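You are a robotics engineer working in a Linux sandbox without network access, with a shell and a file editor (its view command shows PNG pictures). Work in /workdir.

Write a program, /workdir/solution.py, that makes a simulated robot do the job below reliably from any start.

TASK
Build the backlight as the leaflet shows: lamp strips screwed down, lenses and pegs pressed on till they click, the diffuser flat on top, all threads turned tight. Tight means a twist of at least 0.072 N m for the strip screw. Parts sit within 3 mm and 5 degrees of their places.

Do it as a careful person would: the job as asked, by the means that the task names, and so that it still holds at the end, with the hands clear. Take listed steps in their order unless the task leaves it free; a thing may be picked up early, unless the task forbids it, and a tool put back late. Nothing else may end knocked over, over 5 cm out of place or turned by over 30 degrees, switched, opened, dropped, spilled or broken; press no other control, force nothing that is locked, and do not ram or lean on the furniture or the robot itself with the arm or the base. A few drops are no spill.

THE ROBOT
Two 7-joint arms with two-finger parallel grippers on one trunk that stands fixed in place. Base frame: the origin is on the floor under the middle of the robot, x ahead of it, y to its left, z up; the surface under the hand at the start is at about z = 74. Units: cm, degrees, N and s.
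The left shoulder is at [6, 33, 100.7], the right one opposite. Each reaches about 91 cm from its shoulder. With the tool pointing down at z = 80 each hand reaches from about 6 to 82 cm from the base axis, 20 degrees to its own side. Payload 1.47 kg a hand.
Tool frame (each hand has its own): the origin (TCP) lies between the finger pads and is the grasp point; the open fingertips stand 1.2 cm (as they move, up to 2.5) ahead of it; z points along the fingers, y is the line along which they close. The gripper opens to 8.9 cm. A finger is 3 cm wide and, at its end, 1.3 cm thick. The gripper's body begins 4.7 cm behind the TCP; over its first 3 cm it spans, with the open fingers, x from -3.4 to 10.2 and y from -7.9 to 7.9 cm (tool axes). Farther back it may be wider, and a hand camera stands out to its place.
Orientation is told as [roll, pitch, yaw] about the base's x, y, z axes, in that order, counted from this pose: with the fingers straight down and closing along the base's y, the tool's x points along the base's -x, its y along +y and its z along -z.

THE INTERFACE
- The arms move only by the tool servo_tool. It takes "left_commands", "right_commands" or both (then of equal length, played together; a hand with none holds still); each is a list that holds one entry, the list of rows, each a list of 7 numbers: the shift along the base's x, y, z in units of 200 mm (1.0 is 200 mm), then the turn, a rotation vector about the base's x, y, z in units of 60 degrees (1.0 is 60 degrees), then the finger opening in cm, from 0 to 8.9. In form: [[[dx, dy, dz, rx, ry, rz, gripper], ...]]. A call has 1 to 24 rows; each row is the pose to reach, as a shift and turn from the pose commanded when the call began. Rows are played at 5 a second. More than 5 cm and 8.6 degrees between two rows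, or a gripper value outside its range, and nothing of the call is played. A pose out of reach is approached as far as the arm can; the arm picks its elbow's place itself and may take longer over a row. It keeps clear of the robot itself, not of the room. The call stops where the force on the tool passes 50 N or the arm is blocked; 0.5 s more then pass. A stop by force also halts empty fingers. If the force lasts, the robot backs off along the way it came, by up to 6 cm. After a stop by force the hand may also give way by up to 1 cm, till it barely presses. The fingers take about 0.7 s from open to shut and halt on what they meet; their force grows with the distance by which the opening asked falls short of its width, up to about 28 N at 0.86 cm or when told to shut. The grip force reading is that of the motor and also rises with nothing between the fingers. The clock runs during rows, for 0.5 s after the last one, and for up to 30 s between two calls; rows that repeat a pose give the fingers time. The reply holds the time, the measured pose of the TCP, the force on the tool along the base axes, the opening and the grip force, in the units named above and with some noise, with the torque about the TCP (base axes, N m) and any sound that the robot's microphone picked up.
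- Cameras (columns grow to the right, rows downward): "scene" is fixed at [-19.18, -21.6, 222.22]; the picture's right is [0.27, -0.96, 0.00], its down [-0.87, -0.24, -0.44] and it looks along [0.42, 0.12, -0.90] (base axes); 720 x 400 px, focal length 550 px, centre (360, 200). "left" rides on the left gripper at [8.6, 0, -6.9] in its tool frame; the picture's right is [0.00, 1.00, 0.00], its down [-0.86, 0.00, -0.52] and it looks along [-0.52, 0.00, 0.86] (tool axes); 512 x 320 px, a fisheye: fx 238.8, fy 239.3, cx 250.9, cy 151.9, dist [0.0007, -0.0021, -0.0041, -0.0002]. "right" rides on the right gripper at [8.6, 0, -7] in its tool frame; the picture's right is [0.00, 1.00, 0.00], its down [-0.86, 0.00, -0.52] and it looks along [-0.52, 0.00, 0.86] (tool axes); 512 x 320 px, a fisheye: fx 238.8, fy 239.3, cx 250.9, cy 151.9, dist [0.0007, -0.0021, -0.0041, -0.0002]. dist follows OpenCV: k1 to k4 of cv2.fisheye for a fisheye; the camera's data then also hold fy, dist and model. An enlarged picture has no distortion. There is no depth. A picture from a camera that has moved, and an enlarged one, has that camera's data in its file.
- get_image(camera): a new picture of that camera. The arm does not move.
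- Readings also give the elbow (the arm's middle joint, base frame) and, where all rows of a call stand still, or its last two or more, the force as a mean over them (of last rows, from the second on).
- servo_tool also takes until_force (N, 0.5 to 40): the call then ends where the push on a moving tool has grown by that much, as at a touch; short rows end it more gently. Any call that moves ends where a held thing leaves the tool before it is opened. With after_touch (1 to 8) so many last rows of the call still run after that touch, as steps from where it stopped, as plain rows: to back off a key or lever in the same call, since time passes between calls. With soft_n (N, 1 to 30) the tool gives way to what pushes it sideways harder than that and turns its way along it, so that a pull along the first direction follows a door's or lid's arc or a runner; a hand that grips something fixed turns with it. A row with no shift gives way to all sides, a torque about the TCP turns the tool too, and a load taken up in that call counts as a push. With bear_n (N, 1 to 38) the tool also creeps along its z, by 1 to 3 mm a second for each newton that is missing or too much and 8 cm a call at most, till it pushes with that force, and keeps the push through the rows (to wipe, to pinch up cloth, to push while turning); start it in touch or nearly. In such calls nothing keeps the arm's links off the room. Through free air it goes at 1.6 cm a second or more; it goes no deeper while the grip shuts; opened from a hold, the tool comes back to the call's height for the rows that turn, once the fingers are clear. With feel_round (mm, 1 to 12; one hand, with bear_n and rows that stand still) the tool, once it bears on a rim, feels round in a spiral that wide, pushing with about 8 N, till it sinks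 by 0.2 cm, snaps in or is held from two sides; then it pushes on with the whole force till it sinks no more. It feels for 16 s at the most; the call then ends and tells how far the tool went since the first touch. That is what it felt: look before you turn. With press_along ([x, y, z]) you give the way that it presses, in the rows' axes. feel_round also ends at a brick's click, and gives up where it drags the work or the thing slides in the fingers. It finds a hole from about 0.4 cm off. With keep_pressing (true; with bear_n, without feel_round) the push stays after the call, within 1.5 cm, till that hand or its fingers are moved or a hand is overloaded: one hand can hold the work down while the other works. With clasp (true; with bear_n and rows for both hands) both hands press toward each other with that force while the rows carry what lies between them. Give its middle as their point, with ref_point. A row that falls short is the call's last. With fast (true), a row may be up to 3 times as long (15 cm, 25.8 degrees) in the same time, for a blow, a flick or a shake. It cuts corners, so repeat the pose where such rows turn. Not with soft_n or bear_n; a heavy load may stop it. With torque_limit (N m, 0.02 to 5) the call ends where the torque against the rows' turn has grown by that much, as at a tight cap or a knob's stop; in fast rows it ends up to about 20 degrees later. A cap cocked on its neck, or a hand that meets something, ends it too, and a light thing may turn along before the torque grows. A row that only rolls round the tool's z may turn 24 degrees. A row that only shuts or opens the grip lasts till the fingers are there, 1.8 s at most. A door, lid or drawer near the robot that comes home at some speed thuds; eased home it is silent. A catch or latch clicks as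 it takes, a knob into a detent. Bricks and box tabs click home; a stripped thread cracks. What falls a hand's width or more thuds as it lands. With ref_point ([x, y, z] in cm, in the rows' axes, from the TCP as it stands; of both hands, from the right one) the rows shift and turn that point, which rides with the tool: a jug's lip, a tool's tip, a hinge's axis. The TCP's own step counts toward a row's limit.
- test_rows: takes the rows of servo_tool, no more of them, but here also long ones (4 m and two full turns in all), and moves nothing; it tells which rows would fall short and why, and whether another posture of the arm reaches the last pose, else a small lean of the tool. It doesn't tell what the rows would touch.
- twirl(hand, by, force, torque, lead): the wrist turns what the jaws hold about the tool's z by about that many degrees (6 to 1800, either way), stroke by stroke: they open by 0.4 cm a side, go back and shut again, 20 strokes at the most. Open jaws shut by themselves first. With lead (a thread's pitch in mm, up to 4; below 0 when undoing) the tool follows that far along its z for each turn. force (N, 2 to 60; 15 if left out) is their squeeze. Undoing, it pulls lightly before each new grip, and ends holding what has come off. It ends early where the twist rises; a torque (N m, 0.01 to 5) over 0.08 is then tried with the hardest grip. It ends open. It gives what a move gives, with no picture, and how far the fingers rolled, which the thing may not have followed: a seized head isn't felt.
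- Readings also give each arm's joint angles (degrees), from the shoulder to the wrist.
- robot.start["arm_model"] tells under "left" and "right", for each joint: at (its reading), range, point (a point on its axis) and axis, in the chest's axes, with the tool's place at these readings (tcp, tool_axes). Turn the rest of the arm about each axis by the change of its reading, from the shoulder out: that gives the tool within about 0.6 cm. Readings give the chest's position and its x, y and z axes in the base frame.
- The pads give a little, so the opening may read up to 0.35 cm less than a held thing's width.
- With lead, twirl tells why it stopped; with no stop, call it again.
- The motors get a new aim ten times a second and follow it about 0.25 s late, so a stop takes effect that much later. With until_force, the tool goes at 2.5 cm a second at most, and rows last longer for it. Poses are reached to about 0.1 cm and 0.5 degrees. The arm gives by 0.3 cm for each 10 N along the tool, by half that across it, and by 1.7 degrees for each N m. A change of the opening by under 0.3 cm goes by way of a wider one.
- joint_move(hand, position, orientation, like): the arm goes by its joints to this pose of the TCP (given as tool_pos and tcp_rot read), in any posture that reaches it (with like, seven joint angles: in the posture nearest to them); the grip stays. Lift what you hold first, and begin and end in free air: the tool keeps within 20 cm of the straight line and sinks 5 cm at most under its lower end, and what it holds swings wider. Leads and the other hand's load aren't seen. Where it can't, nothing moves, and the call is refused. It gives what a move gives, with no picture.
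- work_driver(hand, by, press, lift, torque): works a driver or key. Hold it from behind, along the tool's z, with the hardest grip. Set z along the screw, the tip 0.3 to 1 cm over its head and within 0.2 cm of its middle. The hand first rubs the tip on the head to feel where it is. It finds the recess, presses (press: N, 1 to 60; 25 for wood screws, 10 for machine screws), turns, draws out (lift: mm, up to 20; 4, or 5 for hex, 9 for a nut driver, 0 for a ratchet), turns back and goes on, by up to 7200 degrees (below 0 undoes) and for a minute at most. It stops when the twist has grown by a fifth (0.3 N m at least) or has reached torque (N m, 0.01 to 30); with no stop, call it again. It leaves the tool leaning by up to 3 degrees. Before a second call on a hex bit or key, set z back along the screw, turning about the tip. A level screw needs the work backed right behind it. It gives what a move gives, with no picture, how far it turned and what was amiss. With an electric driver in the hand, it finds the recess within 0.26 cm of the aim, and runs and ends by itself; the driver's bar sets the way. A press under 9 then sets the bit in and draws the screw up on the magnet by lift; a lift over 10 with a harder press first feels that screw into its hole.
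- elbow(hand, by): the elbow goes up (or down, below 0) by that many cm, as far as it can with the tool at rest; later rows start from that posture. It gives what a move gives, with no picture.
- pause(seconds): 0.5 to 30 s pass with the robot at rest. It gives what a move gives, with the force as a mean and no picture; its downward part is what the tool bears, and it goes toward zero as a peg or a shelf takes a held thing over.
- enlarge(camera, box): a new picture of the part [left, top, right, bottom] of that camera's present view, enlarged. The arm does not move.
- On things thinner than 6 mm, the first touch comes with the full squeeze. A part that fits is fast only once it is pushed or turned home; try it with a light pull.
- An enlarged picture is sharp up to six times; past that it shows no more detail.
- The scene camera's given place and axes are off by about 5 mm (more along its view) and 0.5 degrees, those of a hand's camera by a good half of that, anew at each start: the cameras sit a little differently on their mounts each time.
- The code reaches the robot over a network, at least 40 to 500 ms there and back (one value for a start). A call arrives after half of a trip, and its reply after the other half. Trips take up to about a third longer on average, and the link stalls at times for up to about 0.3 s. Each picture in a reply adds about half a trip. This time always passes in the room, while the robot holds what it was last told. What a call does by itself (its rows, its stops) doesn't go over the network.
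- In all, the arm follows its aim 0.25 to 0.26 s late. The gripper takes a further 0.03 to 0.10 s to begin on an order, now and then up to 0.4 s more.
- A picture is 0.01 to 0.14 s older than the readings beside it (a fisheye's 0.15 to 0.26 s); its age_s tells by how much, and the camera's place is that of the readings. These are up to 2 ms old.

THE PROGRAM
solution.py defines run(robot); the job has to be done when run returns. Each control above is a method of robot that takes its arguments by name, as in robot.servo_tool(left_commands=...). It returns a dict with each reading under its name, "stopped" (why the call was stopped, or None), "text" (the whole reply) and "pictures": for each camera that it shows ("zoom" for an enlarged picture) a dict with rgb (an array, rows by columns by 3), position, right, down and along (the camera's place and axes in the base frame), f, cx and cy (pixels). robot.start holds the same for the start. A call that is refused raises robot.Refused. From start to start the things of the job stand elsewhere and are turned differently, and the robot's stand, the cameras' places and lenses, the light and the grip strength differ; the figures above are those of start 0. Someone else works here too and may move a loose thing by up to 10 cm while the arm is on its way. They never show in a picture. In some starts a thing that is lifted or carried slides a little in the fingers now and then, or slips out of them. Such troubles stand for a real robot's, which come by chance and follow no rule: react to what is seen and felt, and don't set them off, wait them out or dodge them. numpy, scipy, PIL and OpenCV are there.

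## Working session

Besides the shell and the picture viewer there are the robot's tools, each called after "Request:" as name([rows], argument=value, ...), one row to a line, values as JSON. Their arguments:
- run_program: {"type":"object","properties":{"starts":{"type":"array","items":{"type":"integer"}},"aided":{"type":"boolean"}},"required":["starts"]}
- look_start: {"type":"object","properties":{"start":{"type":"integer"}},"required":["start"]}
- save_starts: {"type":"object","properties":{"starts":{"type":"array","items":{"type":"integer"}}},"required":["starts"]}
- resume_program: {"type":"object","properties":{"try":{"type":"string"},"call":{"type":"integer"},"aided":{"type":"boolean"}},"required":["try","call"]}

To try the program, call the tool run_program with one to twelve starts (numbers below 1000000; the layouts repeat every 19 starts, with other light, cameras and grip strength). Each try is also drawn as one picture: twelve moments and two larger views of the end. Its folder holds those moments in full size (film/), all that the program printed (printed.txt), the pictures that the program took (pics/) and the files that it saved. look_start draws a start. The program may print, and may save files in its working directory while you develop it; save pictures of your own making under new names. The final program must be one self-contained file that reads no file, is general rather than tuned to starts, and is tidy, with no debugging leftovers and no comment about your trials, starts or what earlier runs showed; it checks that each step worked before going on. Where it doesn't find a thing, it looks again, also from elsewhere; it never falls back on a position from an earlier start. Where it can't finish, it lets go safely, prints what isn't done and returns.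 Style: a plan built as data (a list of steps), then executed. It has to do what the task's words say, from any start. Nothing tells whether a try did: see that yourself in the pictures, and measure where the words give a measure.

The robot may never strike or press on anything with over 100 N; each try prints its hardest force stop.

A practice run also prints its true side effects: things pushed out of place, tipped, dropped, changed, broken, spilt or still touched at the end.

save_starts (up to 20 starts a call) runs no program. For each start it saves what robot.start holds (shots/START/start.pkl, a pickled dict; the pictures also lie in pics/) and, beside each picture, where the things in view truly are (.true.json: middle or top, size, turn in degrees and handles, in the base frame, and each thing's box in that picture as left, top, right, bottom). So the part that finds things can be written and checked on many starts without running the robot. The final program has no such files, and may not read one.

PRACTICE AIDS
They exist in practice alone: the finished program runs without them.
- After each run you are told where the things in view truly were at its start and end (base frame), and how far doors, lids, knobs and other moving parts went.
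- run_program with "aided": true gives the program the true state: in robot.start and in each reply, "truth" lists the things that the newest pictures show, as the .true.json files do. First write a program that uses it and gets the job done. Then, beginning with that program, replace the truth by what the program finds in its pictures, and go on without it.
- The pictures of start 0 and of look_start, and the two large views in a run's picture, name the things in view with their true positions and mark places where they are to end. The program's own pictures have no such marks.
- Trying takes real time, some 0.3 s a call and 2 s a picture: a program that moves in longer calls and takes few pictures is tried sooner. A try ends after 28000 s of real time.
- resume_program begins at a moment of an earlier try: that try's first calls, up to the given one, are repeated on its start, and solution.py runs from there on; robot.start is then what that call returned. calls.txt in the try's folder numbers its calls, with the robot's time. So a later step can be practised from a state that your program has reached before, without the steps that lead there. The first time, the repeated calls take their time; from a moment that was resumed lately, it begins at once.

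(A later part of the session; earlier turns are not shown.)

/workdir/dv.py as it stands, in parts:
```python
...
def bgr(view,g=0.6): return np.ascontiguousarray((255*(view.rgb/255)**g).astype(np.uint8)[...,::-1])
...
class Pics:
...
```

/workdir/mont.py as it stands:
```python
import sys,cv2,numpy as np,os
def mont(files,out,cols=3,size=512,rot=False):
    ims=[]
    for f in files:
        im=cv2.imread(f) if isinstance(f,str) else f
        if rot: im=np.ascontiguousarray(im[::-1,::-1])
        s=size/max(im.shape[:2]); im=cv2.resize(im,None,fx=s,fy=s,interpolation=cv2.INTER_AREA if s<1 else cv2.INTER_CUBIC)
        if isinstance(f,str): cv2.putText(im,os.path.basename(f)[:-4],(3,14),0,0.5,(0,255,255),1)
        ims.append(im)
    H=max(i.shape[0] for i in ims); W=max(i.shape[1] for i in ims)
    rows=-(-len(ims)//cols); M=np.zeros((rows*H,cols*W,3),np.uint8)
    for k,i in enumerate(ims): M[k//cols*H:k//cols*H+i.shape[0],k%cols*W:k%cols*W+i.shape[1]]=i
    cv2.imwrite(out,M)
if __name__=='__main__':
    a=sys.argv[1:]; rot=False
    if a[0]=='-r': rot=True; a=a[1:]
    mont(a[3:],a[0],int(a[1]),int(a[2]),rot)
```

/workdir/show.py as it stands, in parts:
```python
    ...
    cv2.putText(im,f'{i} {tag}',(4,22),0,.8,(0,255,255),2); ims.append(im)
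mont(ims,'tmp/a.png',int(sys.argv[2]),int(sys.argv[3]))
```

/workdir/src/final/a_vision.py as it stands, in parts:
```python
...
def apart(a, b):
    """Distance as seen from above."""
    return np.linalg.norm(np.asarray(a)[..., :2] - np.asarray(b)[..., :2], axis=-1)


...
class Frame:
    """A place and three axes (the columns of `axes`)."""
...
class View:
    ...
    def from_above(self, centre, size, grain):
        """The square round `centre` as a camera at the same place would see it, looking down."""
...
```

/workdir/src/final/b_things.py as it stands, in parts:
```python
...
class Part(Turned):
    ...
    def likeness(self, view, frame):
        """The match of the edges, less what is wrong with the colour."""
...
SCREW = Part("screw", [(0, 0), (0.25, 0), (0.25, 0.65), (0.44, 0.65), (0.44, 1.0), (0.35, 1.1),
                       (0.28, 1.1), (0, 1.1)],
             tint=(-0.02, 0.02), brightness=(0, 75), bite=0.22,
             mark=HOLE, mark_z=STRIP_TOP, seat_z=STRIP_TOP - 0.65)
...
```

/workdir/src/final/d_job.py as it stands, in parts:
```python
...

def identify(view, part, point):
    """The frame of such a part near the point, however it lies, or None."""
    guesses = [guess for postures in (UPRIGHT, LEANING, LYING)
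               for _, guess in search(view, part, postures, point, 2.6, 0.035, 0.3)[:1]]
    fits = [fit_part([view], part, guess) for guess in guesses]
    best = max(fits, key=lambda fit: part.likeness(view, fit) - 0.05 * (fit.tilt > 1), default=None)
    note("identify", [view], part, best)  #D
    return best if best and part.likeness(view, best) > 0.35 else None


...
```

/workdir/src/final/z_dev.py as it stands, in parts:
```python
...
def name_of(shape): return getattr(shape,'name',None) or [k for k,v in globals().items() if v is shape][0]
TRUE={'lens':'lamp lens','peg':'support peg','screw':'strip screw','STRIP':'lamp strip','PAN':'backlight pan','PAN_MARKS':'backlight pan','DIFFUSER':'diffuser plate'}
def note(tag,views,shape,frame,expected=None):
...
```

```bash
cd /workdir; for k in 2 7 12 14; do grep "calibrated\|floor\|seen\|true \|-- done" runs/017_start$k/out.txt | cut -c1-260; done
python3 - <<'E'
from dv import *
ims=[]
for k in(2,7,12,14):
    P=Pics(f'017_start{k}'); L=[]
    for f in P.fits:
        if f[0]=='identify' and f[1]=='screw':
            v=P[f[2][0]]; F=Frame(f[3],f[4]); s=SCREW.likeness(v,F)
            ok=any(t['name']=='strip screw' and apart(t['centre'],F.at)<1 for t in v.picture['truth'])
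            im=cv2.resize(bgr(v.from_above(F.at,2.6,0.02),.5),(150,150)); cv2.putText(im,'%.2f%s t%.0f #%d'%(s,'*'*ok,F.tilt,f[2][0]),(2,12),0,.42,(0,255,255)); L.append((s+ok,im))
    L.sort(key=lambda x:-x[0]); ims+=[im for _,im in L[:12]]+[np.zeros((150,150,3),np.uint8)]*(12-len(L[:12]))
mont(ims,'tmp/a.png',12,150)
E
```

```text
floor 74.9
calibrated left 21 [-0.06, -0.14, -0.29, 0.2, -0.09, 0.3, -0.11, -0.33, -0.34] [0.0, 0.01, 0.02]
calibrated right 21 [0.25, 0.11, 0.6, 0.22, -0.12, 0.24, -0.04, 0.04, 0.13] [0.01, 0.02, 0.04]
-- done; call 32 t 69.8 rt 97
  seen STRIP 0.61* 0.54*
    true [(39.8, 25.7, 75.6, 0), (39.8, 22.3, 75.6, 0)]
  seen screw 0.91* 0.77* 0.59(47,21) 0.53L(50,34) 0.51(33,27) 0.51L(55,26) 0.49L(70,-21) 0.47L(32,34)
    true [(37.6, 12.1, 74.4, 0), (55.2, 18.9, 74.4, 0)]
  seen lens 0.98* 0.97* 0.96* 0.95* 0.91* 0.91* 0.90* 0.86* 0.56L(48,8) 0.50L(31,-31) 0.44(63,13) 0.44L(42,-33) 0.37(28,-18)
    true [(34.6, 29.5, 74.0, 0), (21.9, 2.2, 74.0, 0), (56.7, 10.0, 74.0, 0), (54.8, -6.3, 74.0, 0), (23.2, -1.9, 74.0, 0), (47.5, 31.0, 74.0, 0), (48.0, 19.9, 74.4, 0), (55.4, -19.2, 74.0, 0)]
  seen peg 0.93* 0.92* 0.91* 0.39(53,22) 0.37(53,26)
    true [(57.5, 23.9, 74.0, 0), (22.2, 21.9, 74.0, 0), (57.8, 1.2, 74.0, 0)]
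-- done; call 97 t 253.1 rt 569
floor 74.92
calibrated left 21 [0.22, 0.03, 0.27, -0.09, 0.13, -0.32, -0.09, 0.29, 0.36] [0.0, 0.01, 0.03]
calibrated right 21 [-0.04, 0.09, -0.01, -0.2, -0.24, 0.07, -0.01, 0.06, -0.29] [0.01, 0.01, 0.03]
-- done; call 32 t 73.3 rt 93
  seen STRIP 0.53* 0.52*
    true [(44.8, 25.7, 75.6, 0), (44.8, 22.3, 75.6, 0)]
  seen screw 0.92* 0.91* 0.69(20,31) 0.56L(52,34) 0.53L(60,26) 0.45(30,27) 0.44L(69,13) 0.41(52,21)
    true [(62.9, 21.0, 74.0, 0), (63.3, 14.5, 74.0, 0)]
  seen lens 0.98* 0.98* 0.96* 0.95* 0.93* 0.91* 0.90* 0.86* 0.73L(32,-0) 0.73L(32,2) 0.61L(43,34) 0.56L(71,-17) 0.56L(67,23) 0.54L(68,13)
    true [(27.1, 24.0, 74.0, 0), (60.1, -1.7, 74.0, 0), (27.3, 8.0, 74.0, 0), (51.2, 30.7, 74.0, 0), (31.1, 10.4, 74.4, 0), (33.5, 29.5, 74.0, 0), (60.6, -21.7, 74.0, 0), (60.9, -7.8, 74.0, 0)]
  seen peg 0.94* 0.87* 0.83* 0.82*
    true [(32.3, 16.6, 74.4, 0), (27.2, -10.1, 74.0, 0), (39.6, 17.8, 74.4, 0), (27.1, -5.4, 74.0, 0)]
-- done; call 106 t 274.2 rt 586
floor 74.9
calibrated left 21 [-0.03, 0.46, -0.31, -0.41, 0.04, 0.08, 0.33, 0.48, -0.06] [0.01, 0.02, 0.02]
calibrated right 21 [0.16, -0.17, 0.42, -0.09, 0.14, 0.11, 0.07, -0.03, -0.11] [0.01, 0.02, 0.04]
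-- done; call 32 t 75.9 rt 99
  seen STRIP 0.65* 0.59*
    true [(39.8, 25.7, 75.6, 0), (39.8, 22.3, 75.6, 0)]
  seen screw 0.78* 0.59(47,21) 0.50L(50,34) 0.48L(56,25) 0.48(33,27) 0.48L(64,22) 0.47(33,21) 0.42L(34,10)
    true [(34.6, 12.1, 74.4, 0), (56.4, 14.0, 74.0, 0)]
  seen lens 0.98* 0.98* 0.96* 0.96* 0.95* 0.94* 0.93* 0.86* 0.60L(47,-32) 0.52L(62,-7) 0.50(70,-44) 0.49L(65,-39)
    true [(33.7, 17.8, 74.4, 0), (33.7, 30.0, 74.0, 0), (28.6, 29.5, 74.0, 0), (60.2, 12.2, 74.4, 24), (27.3, 13.5, 74.4, 0), (46.9, 30.7, 74.0, 0), (56.6, -3.0, 74.0, 0), (22.1, 14.1, 74.0, 0)]
  seen peg 0.95* 0.94* 0.86(27,9) 0.83*
    true [(30.3, 16.5, 74.4, 0), (52.6, -16.4, 74.0, 0), (60.4, 20.1, 74.4, 0)]
-- done; call 94 t 268.4 rt 556
floor 74.91
calibrated left 21 [0.18, -0.24, 0.35, 0.15, 0.19, -0.2, -0.29, 0.11, 0.27] [0.01, 0.02, 0.04]
calibrated right 21 [0.25, 0.28, -0.14, 0.06, -0.16, 0.17, -0.0, 0.07, -0.05] [0.01, 0.02, 0.03]
-- done; call 32 t 72.3 rt 94
  seen STRIP 
    true [(44.8, 20.7, 75.6, 0), (44.8, 17.3, 75.6, 0)]
  seen screw 0.90* 0.88* 0.74(26,31) 0.57L(61,13) 0.55L(60,21) 0.51L(52,22) 0.50L(52,33) 0.48L(38,22)
    true [(41.9, 26.3, 74.0, 0), (58.4, 2.2, 74.4, 0)]
  seen lens 0.98* 0.97* 0.93* 0.93* 0.92* 0.92* 0.90* 0.80* 0.53L(32,-17) 0.50L(67,18) 0.48L(31,-39) 0.47L(67,8) 0.47L(31,-8) 0.47(66,22)
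    true [(45.6, 25.3, 74.0, 0), (37.3, 24.6, 74.0, 0), (44.9, 14.3, 74.4, 0), (56.5, -3.5, 74.0, 0), (32.9, 13.7, 74.4, 0), (58.8, 23.7, 74.0, 0), (46.3, 8.4, 74.4, 0), (32.3, 1.4, 74.4, 0)]
  seen peg 0.93* 0.93* 0.86(41,12) 0.75L* 0.42(59,21)
    true [(62.4, 13.2, 73.8, 90), (55.9, -23.9, 74.0, 0), (59.8, -19.3, 74.0, 0)]
-- done; call 95 t 263.2 rt 563
```

View /workdir/tmp/a.png

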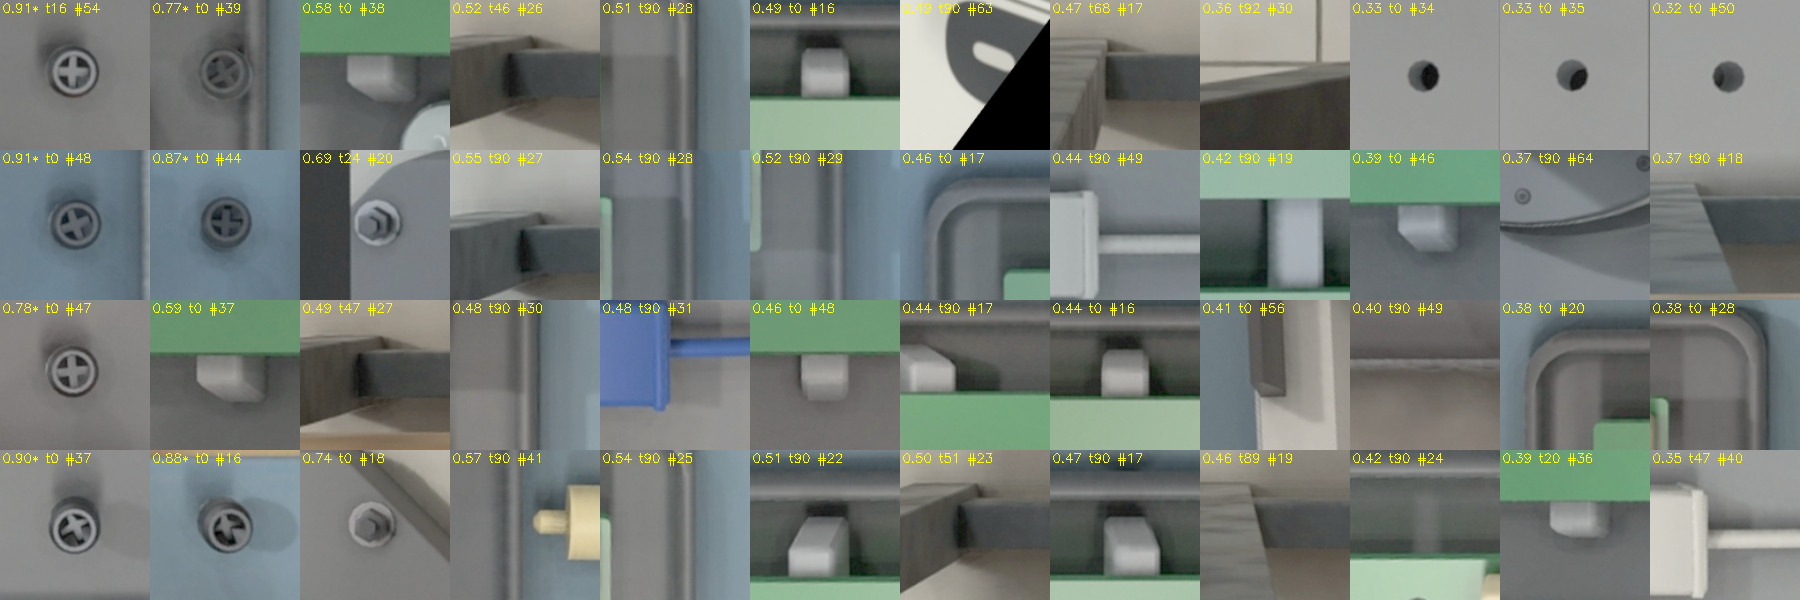

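```bash
cd /workdir && wc -l src/final/*.py && cat build.sh && cat src/final/a_vision.py src/final/b_things.py
```

```text
  275 src/final/a_vision.py
   75 src/final/b_things.py
  182 src/final/c_arm.py
  219 src/final/d_job.py
  272 src/final/e_steps.py
   43 src/final/f_run.py
   66 src/final/z_dev.py
 1132 total
#!/bin/bash
# build.sh dev [extra.py ...] | build.sh final
cd /workdir/src/final
if [ "$1" = final ]; then cat [a-f]_*.py | grep -v '#D$' > /workdir/solution.py
else shift; cat [a-f]_*.py z_dev.py > /workdir/solution.py; for f in "$@"; do cat /workdir/$f >> /workdir/solution.py; done; fi
cd /workdir && python3 -m py_compile solution.py && python3 -m pyflakes solution.py 2>/dev/null | head; wc -l solution.py
"""Builds the television backlight: strips, screws, lenses, pegs and diffuser.

Things are found by fitting their edges to the hand cameras' pictures. The job is a list of steps
(see make_plan); each step checks its own result and is tried again after a mishap.
Lengths are in cm, angles in degrees and forces in N.
"""
from dataclasses import dataclass, field

import cv2
import numpy as np
from scipy.optimize import least_squares, minimize
from scipy.spatial.transform import Rotation

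X, Y, Z = np.eye(3)


class Mishap(Exception):
    """A step did not go as it should."""


def check(condition, trouble):
    if not condition:
        raise Mishap(trouble)


# ---------------------------------------------------------------- geometry

def unit(v):
    return v / np.linalg.norm(v, axis=-1, keepdims=True)


def wrap(angle, near=0.0):
    """The same angle, within half a turn of `near`."""
    return near + (angle - near + 180) % 360 - 180


def heading(angle):
    angle = np.radians(angle)
    return np.stack([np.cos(angle), np.sin(angle), 0 * angle], axis=-1)


def bearing(v):
    return np.degrees(np.arctan2(v[1], v[0]))


def apart(a, b):
    """Distance as seen from above."""
    return np.linalg.norm(np.asarray(a)[..., :2] - np.asarray(b)[..., :2], axis=-1)


def turn(vector):
    return Rotation.from_rotvec(vector, degrees=True).as_matrix()


class Frame:
    """A place and three axes (the columns of `axes`)."""

    def __init__(self, at=(0, 0, 0), axes=np.eye(3)):
        self.at, self.axes = np.array(at, float), axes

    def __call__(self, points):
        return self.at + np.asarray(points) @ self.axes.T

    def __matmul__(self, other):
        return Frame(self(other.at), self.axes @ other.axes)

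    def local(self, points):
        return (np.asarray(points) - self.at) @ self.axes

    def inverse(self):
        return Frame(self.local([0, 0, 0]), self.axes.T)

    def moved(self, shift=(0, 0, 0), rotation=(0, 0, 0)):
        return Frame(self.at + shift, turn(rotation) @ self.axes)

    @property
    def yaw(self):
        return bearing(self.axes[:, 0])

    @property
    def tilt(self):
        return np.degrees(np.arccos(np.clip(self.axes[2, 2], -1, 1)))


# ---------------------------------------------------------------- shapes

class Drawing:
    """Fixed edges: straight pieces, and level circles given as (x, y, z, radius)."""

    def __init__(self, lines=(), circles=(), pitch=0.5):
        points, tangents = [], []
        for a, b in np.array(lines, float):
            count = int(np.ceil(np.linalg.norm(b - a) / pitch))
            points += list(a + np.outer((np.arange(count) + 0.5) / count, b - a))
            tangents += [unit(b - a)] * count
        for *centre, radius in circles:
            points += [centre + radius * heading(a) for a in range(0, 360, 15)]
            tangents += [heading(a + 90) for a in range(0, 360, 15)]
        self.points, self.tangents = np.array(points), np.array(tangents)

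    def edges(self, eye):
        return self.points, self.tangents


class Turned:
    """A body of revolution about z, given by its profile of (radius, height) from the bottom up."""

    def __init__(self, profile):
        self.r, self.h = np.array(profile, float).T

    def edges(self, eye, count=48):
        """Points and tangents of the rims and outlines that show from `eye`."""
        r, h, dr, dh = self.r, self.h, np.diff(self.r), np.diff(self.h)
        toward, distance = bearing(eye), apart(eye, [0, 0])
        angles = np.arange(count) * 360 / count
        spokes = heading(toward + angles)
        limit = dh * r[:-1] + dr * (eye[2] - h[:-1])
        facing = np.outer(dh * distance, np.cos(np.radians(angles))) > limit[:, None]
        points, tangents = [], []
        for i in range(1, len(r) - 1):
            shown = (facing[i - 1] | facing[i]) & (np.arange(count) % round(r.max() / r[i]) == 0)
            points += list(spokes[shown] * r[i] + Z * h[i])
            tangents += list(np.cross(Z, spokes[shown]))
        for i in np.flatnonzero(abs(limit) < abs(dh * distance)):
            graze = np.degrees(np.arccos(limit[i] / (dh[i] * distance)))
            foreshortened = np.hypot(dr[i], dh[i]) * distance / np.linalg.norm(eye)
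            pieces = round(foreshortened * count / (2 * np.pi * r.max()))
            for spoke in heading(toward + graze), heading(toward - graze):
                for share in (np.arange(pieces) + 0.5) / max(pieces, 1):
                    points.append(spoke * (r[i] + share * dr[i]) + Z * (h[i] + share * dh[i]))
                    tangents.append(unit(spoke * dr[i] + Z * dh[i]))
        points, tangents = np.array(points), np.array(tangents)
        rays = points + unit(eye - points) * np.linspace(0.03, 3, 60)[:, None, None]
        body = np.interp(rays[..., 2], h + np.arange(len(h)) * 1e-6, r, 0, 0)
        clear = (apart(rays, [0, 0]) > body - 0.02).all(axis=0)
        return points[clear], tangents[clear]


def chain(corners, z):
    return [((*a, z), (*b, z)) for a, b in zip(corners, corners[1:])]


def rectangle(half_x, half_y, z):
    return chain([(half_x, half_y), (-half_x, half_y), (-half_x, -half_y), (half_x, -half_y),
                  (half_x, half_y)], z)


# ---------------------------------------------------------------- pictures

def sample(image, pixels):
    flat = np.reshape(pixels, (-1, pixels.shape[-2], 2)).astype(np.float32)
    values = cv2.remap(image, flat[..., 0], flat[..., 1], cv2.INTER_LINEAR)
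    return values.reshape(*pixels.shape[:-1], -1)


class View:
    """A picture and its camera; `fix` (a shift and a turn) corrects how the camera is mounted."""

    FAINT = 0.03  # an edge with this contrast counts half

    def __init__(self, picture, fix=np.zeros(6)):
        self.picture, self.rgb, self.tensors = picture, picture["rgb"], {}
        axes = np.c_[picture["right"], picture["down"], picture["along"]]
        self.camera = Frame(picture["position"], axes) @ Frame(fix[:3], turn(fix[3:]))

    def project(self, points):
        p, seen = self.picture, self.camera.local(points)
        if p.get("model") == "fisheye":
            off_axis = apart(seen, [0, 0]) + 1e-9
            angle = np.arctan2(off_axis, seen[..., 2])
            scale = angle * np.polyval([*p["dist"][::-1], 1], angle ** 2) / off_axis
            return seen[..., :2] * scale[..., None] * [p["f"], p["fy"]] + [p["cx"], p["cy"]]
        return seen[..., :2] / np.maximum(seen[..., 2:], 0.1) * p["f"] + [p["cx"], p["cy"]]

    def cast(self, pixels, z):
        """The points at height z that these pixels of an undistorted picture show."""
        p = self.picture
        flat = (np.asarray(pixels, float) - [p["cx"], p["cy"]]) / p["f"]
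        rays = np.concatenate([flat, np.ones_like(flat[..., :1])], axis=-1) @ self.camera.axes.T
        return self.camera.at + rays * (z - self.camera.at[2]) / rays[..., 2:]

    def scale(self, point):
        """Pixels per cm at this point."""
        return self.picture["f"] / np.linalg.norm(point - self.camera.at)

    def shows(self, points, margin=0):
        pixels, size = self.project(points), np.array(self.rgb.shape[1::-1])
        return ((pixels > margin) & (pixels < size - 1 - margin)).all(axis=-1)

    def from_above(self, centre, size, grain):
        """The square round `centre` as a camera at the same place would see it, looking down."""
        eye, count = self.camera.at, int(size / grain)
        cx, cy = (count - 1) / 2 + (eye - centre)[:2] * [1, -1] / grain
        flat = View(dict(rgb=None, position=eye, right=X, down=-Y, along=-Z,
                         f=(eye[2] - centre[2]) / grain, cx=cx, cy=cy))
        ground = flat.cast(np.mgrid[:count, :count].T, centre[2])
        blur = max(0.3, 0.4 * grain * self.scale(centre))
        flat.rgb = sample(cv2.GaussianBlur(self.rgb, (0, 0), blur), self.project(ground))
        return flat

    def tensor(self, blur):
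        """For each pixel: the edge's doubled direction (two numbers) and its squared contrast."""
        if blur not in self.tensors:
            shade = cv2.GaussianBlur(np.log(self.rgb.astype(np.float32) + 20), (0, 0), blur)
            gx, gy = (cv2.Sobel(shade, -1, *d) * (0.31 * blur) for d in ((1, 0), (0, 1)))
            parts = gx * gx - gy * gy, 2 * gx * gy, gx * gx + gy * gy
            self.tensors[blur] = np.dstack([part.mean(axis=2) for part in parts]).astype("f")
        return self.tensors[blur]

    def trace(self, points, tangents):
        """Where these edges lie in the picture, and the doubled directions of their normals."""
        pixels = self.project(points)
        dx, dy = unit(self.project(points + 0.01 * tangents) - pixels).T
        return pixels, np.c_[dy * dy - dx * dx, -2 * dx * dy]

    def contrast(self, points, tangents, blur):
        """How strong an edge the picture has along each of these edges."""
        pixels, normals = self.trace(points, tangents)
        found = sample(self.tensor(blur), pixels)
        return np.sqrt(np.abs(found[:, 2] + (found[:, :2] * normals).sum(axis=1)) / 2)

    def match(self, shape, frame):
        """From 0 (chance) to 1: how well the picture's edges run along those of the shape."""
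        points, tangents = shape.edges(frame.local(self.camera.at))
        shown = self.shows(frame(points))
        if shown.mean() < 0.3:
            return 0.0
        pixels, normals = self.trace(frame(points[shown]), tangents[shown] @ frame.axes.T)
        found = sample(self.tensor(1.5), pixels)
        return np.mean((found[:, :2] * normals).sum(axis=1) / (found[:, 2] + self.FAINT ** 2))


def search(view, shape, postures, centre, size, grain, least):
    """Where in the square round `centre` the shape may be: (match, frame), the best first."""
    outlines = [shape.edges(Frame(centre, axes).local(view.camera.at)) for axes in postures]
    reach = int(max(np.linalg.norm(points, axis=1).max() for points, _ in outlines) / grain) + 4
    flat = view.from_above(centre, size + 2 * reach * grain, grain)
    tensor = flat.tensor(1.0)
    directions = tensor[..., :2] / (tensor[..., 2:] + np.float32(View.FAINT ** 2))
    maps = []
    for axes, (points, tangents) in zip(postures, outlines):
        pixels, normals = flat.trace(centre + points @ axes.T, tangents @ axes.T)
        columns, rows = np.rint(pixels - flat.project(centre) + reach).astype(int).T
        stencil = np.zeros((2 * reach + 1, 2 * reach + 1, 2), np.float32)
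        np.add.at(stencil, (rows.clip(0, 2 * reach), columns.clip(0, 2 * reach)), normals)
        maps.append(cv2.matchTemplate(directions, stencil / len(points), cv2.TM_CCORR))
    best, which = np.max(maps, axis=0), np.argmax(maps, axis=0)
    peaks = np.argwhere((best >= cv2.dilate(best, np.ones((7, 7)))) & (best > least))
    found = [(best[row, column],
              Frame(flat.cast([column + reach, row + reach], centre[2]),
                    postures[which[row, column]])) for row, column in peaks]
    return sorted(found, key=lambda item: -item[0])


def refine(views, shape, frame, shifts=(X, Y), turns=(), blurs=(4.0, 2.0, 1.2)):
    """Moves the frame along `shifts` and about `turns` till the shape's edges fit the views."""
    for blur in blurs:
        outlines = [shape.edges(frame.local(view.camera.at)) for view in views]
        step = blur / min(view.scale(frame.at) for view in views)
        lever = np.radians(np.linalg.norm(outlines[0][0], axis=1).max())
        basis = step * np.array([[*s, 0, 0, 0] for s in shifts]
                                + [[0, 0, 0, *(t / lever)] for t in turns])

        def misfit(amounts):
            trial = frame.moved(*np.split(amounts @ basis, 2))
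            edges = [view.contrast(trial(points), tangents @ trial.axes.T, blur)
                     for view, (points, tangents) in zip(views, outlines)]
            return 1e-3 * amounts @ amounts - np.mean([np.log(e + 0.03).mean() for e in edges])

        simplex = np.vstack([np.zeros(len(basis)), 0.7 * np.eye(len(basis))])
        options = dict(initial_simplex=simplex, xatol=0.04, fatol=1.0)
        best = minimize(misfit, simplex[0], method="Nelder-Mead", options=options).x
        frame = frame.moved(*np.split(best @ basis, 2))
    return frame

# ---------------------------------------------------------------- the things of the job

# The pan's frame lies on the middle of its floor; x runs toward the strips' connectors.
PAN_FLOOR, PAN_RIM, PAN_HALF = 0.88, 2.32, (18.05, 11.3)
LANES = (4.5, -4.5)
LEDS = (-10.0, -3.6, 3.6, 10.0)
PINS = (-13.2, 12.0)
PEG_HOLES = (-12.5, -4.5, 4.5, 12.5)
PAN_HOLES = [(0, y, 0) for y in LANES] + [(x, 0, 0) for x in PEG_HOLES]
STRIP_WIDTH, STRIP_TOP, LED_TOP = 1.8, 0.2, 0.46
DIFFUSER_HALF = (17.45, 10.7)


def rim(half_x, half_y, z):
    """A rectangle without the middles of its sides, where the pan has notches."""
    return [line for x in (half_x, -half_x) for y in (half_y, -half_y)
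            for line in chain([(np.sign(x) * 2.5, y), (x, y), (x, np.sign(y) * 2.5)], z)]


PAN = Drawing(rim(*PAN_HALF, PAN_RIM) + rim(16.75, 10.04, PAN_RIM))
PAN_MARKS = Drawing(circles=[(*hole, 0.25) for hole in PAN_HOLES])
HOLE = Drawing(circles=[(0, 0, 0, 0.25)])
LED = Drawing(circles=[(0, 0, 0, 0.36)])
# The frames of a strip and of the diffuser lie on the middles of their upper faces.
STRIP = Drawing(rectangle(14.5, STRIP_WIDTH / 2, 0), [(x, 0, 0, 0.25) for x in (0, *PINS)]
                + [(x, 0, LED_TOP - STRIP_TOP, 0.36) for x in LEDS])
DIFFUSER = Drawing(rectangle(*DIFFUSER_HALF, 0))


class Part(Turned):
    """A sort of small part. Its frame lies on its axis, in the middle of its widest piece."""

    def __init__(self, name, profile, tint, brightness, bite, mark, mark_z, seat_z):
        r, h = np.array(profile).T
        body = h[r == r.max()]
        super().__init__(np.c_[r, h - body.mean()])
        self.name, self.radius, self.foot = name, r.max(), body.mean()
        self.half_body = np.ptp(body) / 2
        self.tint, self.brightness = tint, brightness  # log of red and of blue to green; green
        self.bite = bite  # how far the fingertips reach past the frame
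        self.mark, self.mark_z = mark, mark_z  # what shows where it goes, and how high in the pan
        self.seat_z = seat_z + self.foot  # the height of its frame in the pan when it is home

    def likeness(self, view, frame):
        """The match of the edges, less what is wrong with the colour."""
        spots = self.radius * np.linspace(0.3, 0.85, 36)[:, None] * heading(np.arange(36) * 50)
        colour = np.median(sample(view.rgb, view.project(frame(spots))), axis=0)
        red, green, blue = np.log(colour + 10)
        low, high = np.log(np.add(self.brightness, 10))
        wrong = apart([red - green, blue - green], self.tint) + max(0, low - green, green - high)
        return view.match(self, frame) - 3 * max(0, wrong - 0.13)


LENS = Part("lens", [(0, 0), (0.88, 0), (0.88, 0.68), (0.745, 0.86), (0, 0.86)],
            tint=(-0.09, 0.0), brightness=(70, 255), bite=0.08,
            mark=LED, mark_z=LED_TOP, seat_z=STRIP_TOP)
PEG = Part("peg", [(0, 0), (0.25, 0), (0.25, 0.6), (0.65, 0.6), (0.65, 1.5), (0.29, 1.5),
                   (0.07, 2.8), (0, 2.8)],
           tint=(0.11, -0.39), brightness=(50, 255), bite=0.25,
           mark=HOLE, mark_z=0, seat_z=-0.6)
SCREW = Part("screw", [(0, 0), (0.25, 0), (0.25, 0.65), (0.44, 0.65), (0.44, 1.0), (0.35, 1.1),
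                       (0.28, 1.1), (0, 1.1)],
             tint=(-0.02, 0.02), brightness=(0, 75), bite=0.22,
             mark=HOLE, mark_z=STRIP_TOP, seat_z=STRIP_TOP - 0.65)


def spun(first, last, step):
    return [turn(Z * angle) for angle in np.arange(first, last, step)]


UPRIGHT = [np.eye(3)]
LEANING = [axes @ turn(Y * 20) for axes in spun(0, 360, 45)]
LYING = [axes @ turn(Y * 90) for axes in spun(0, 360, 20)]
```

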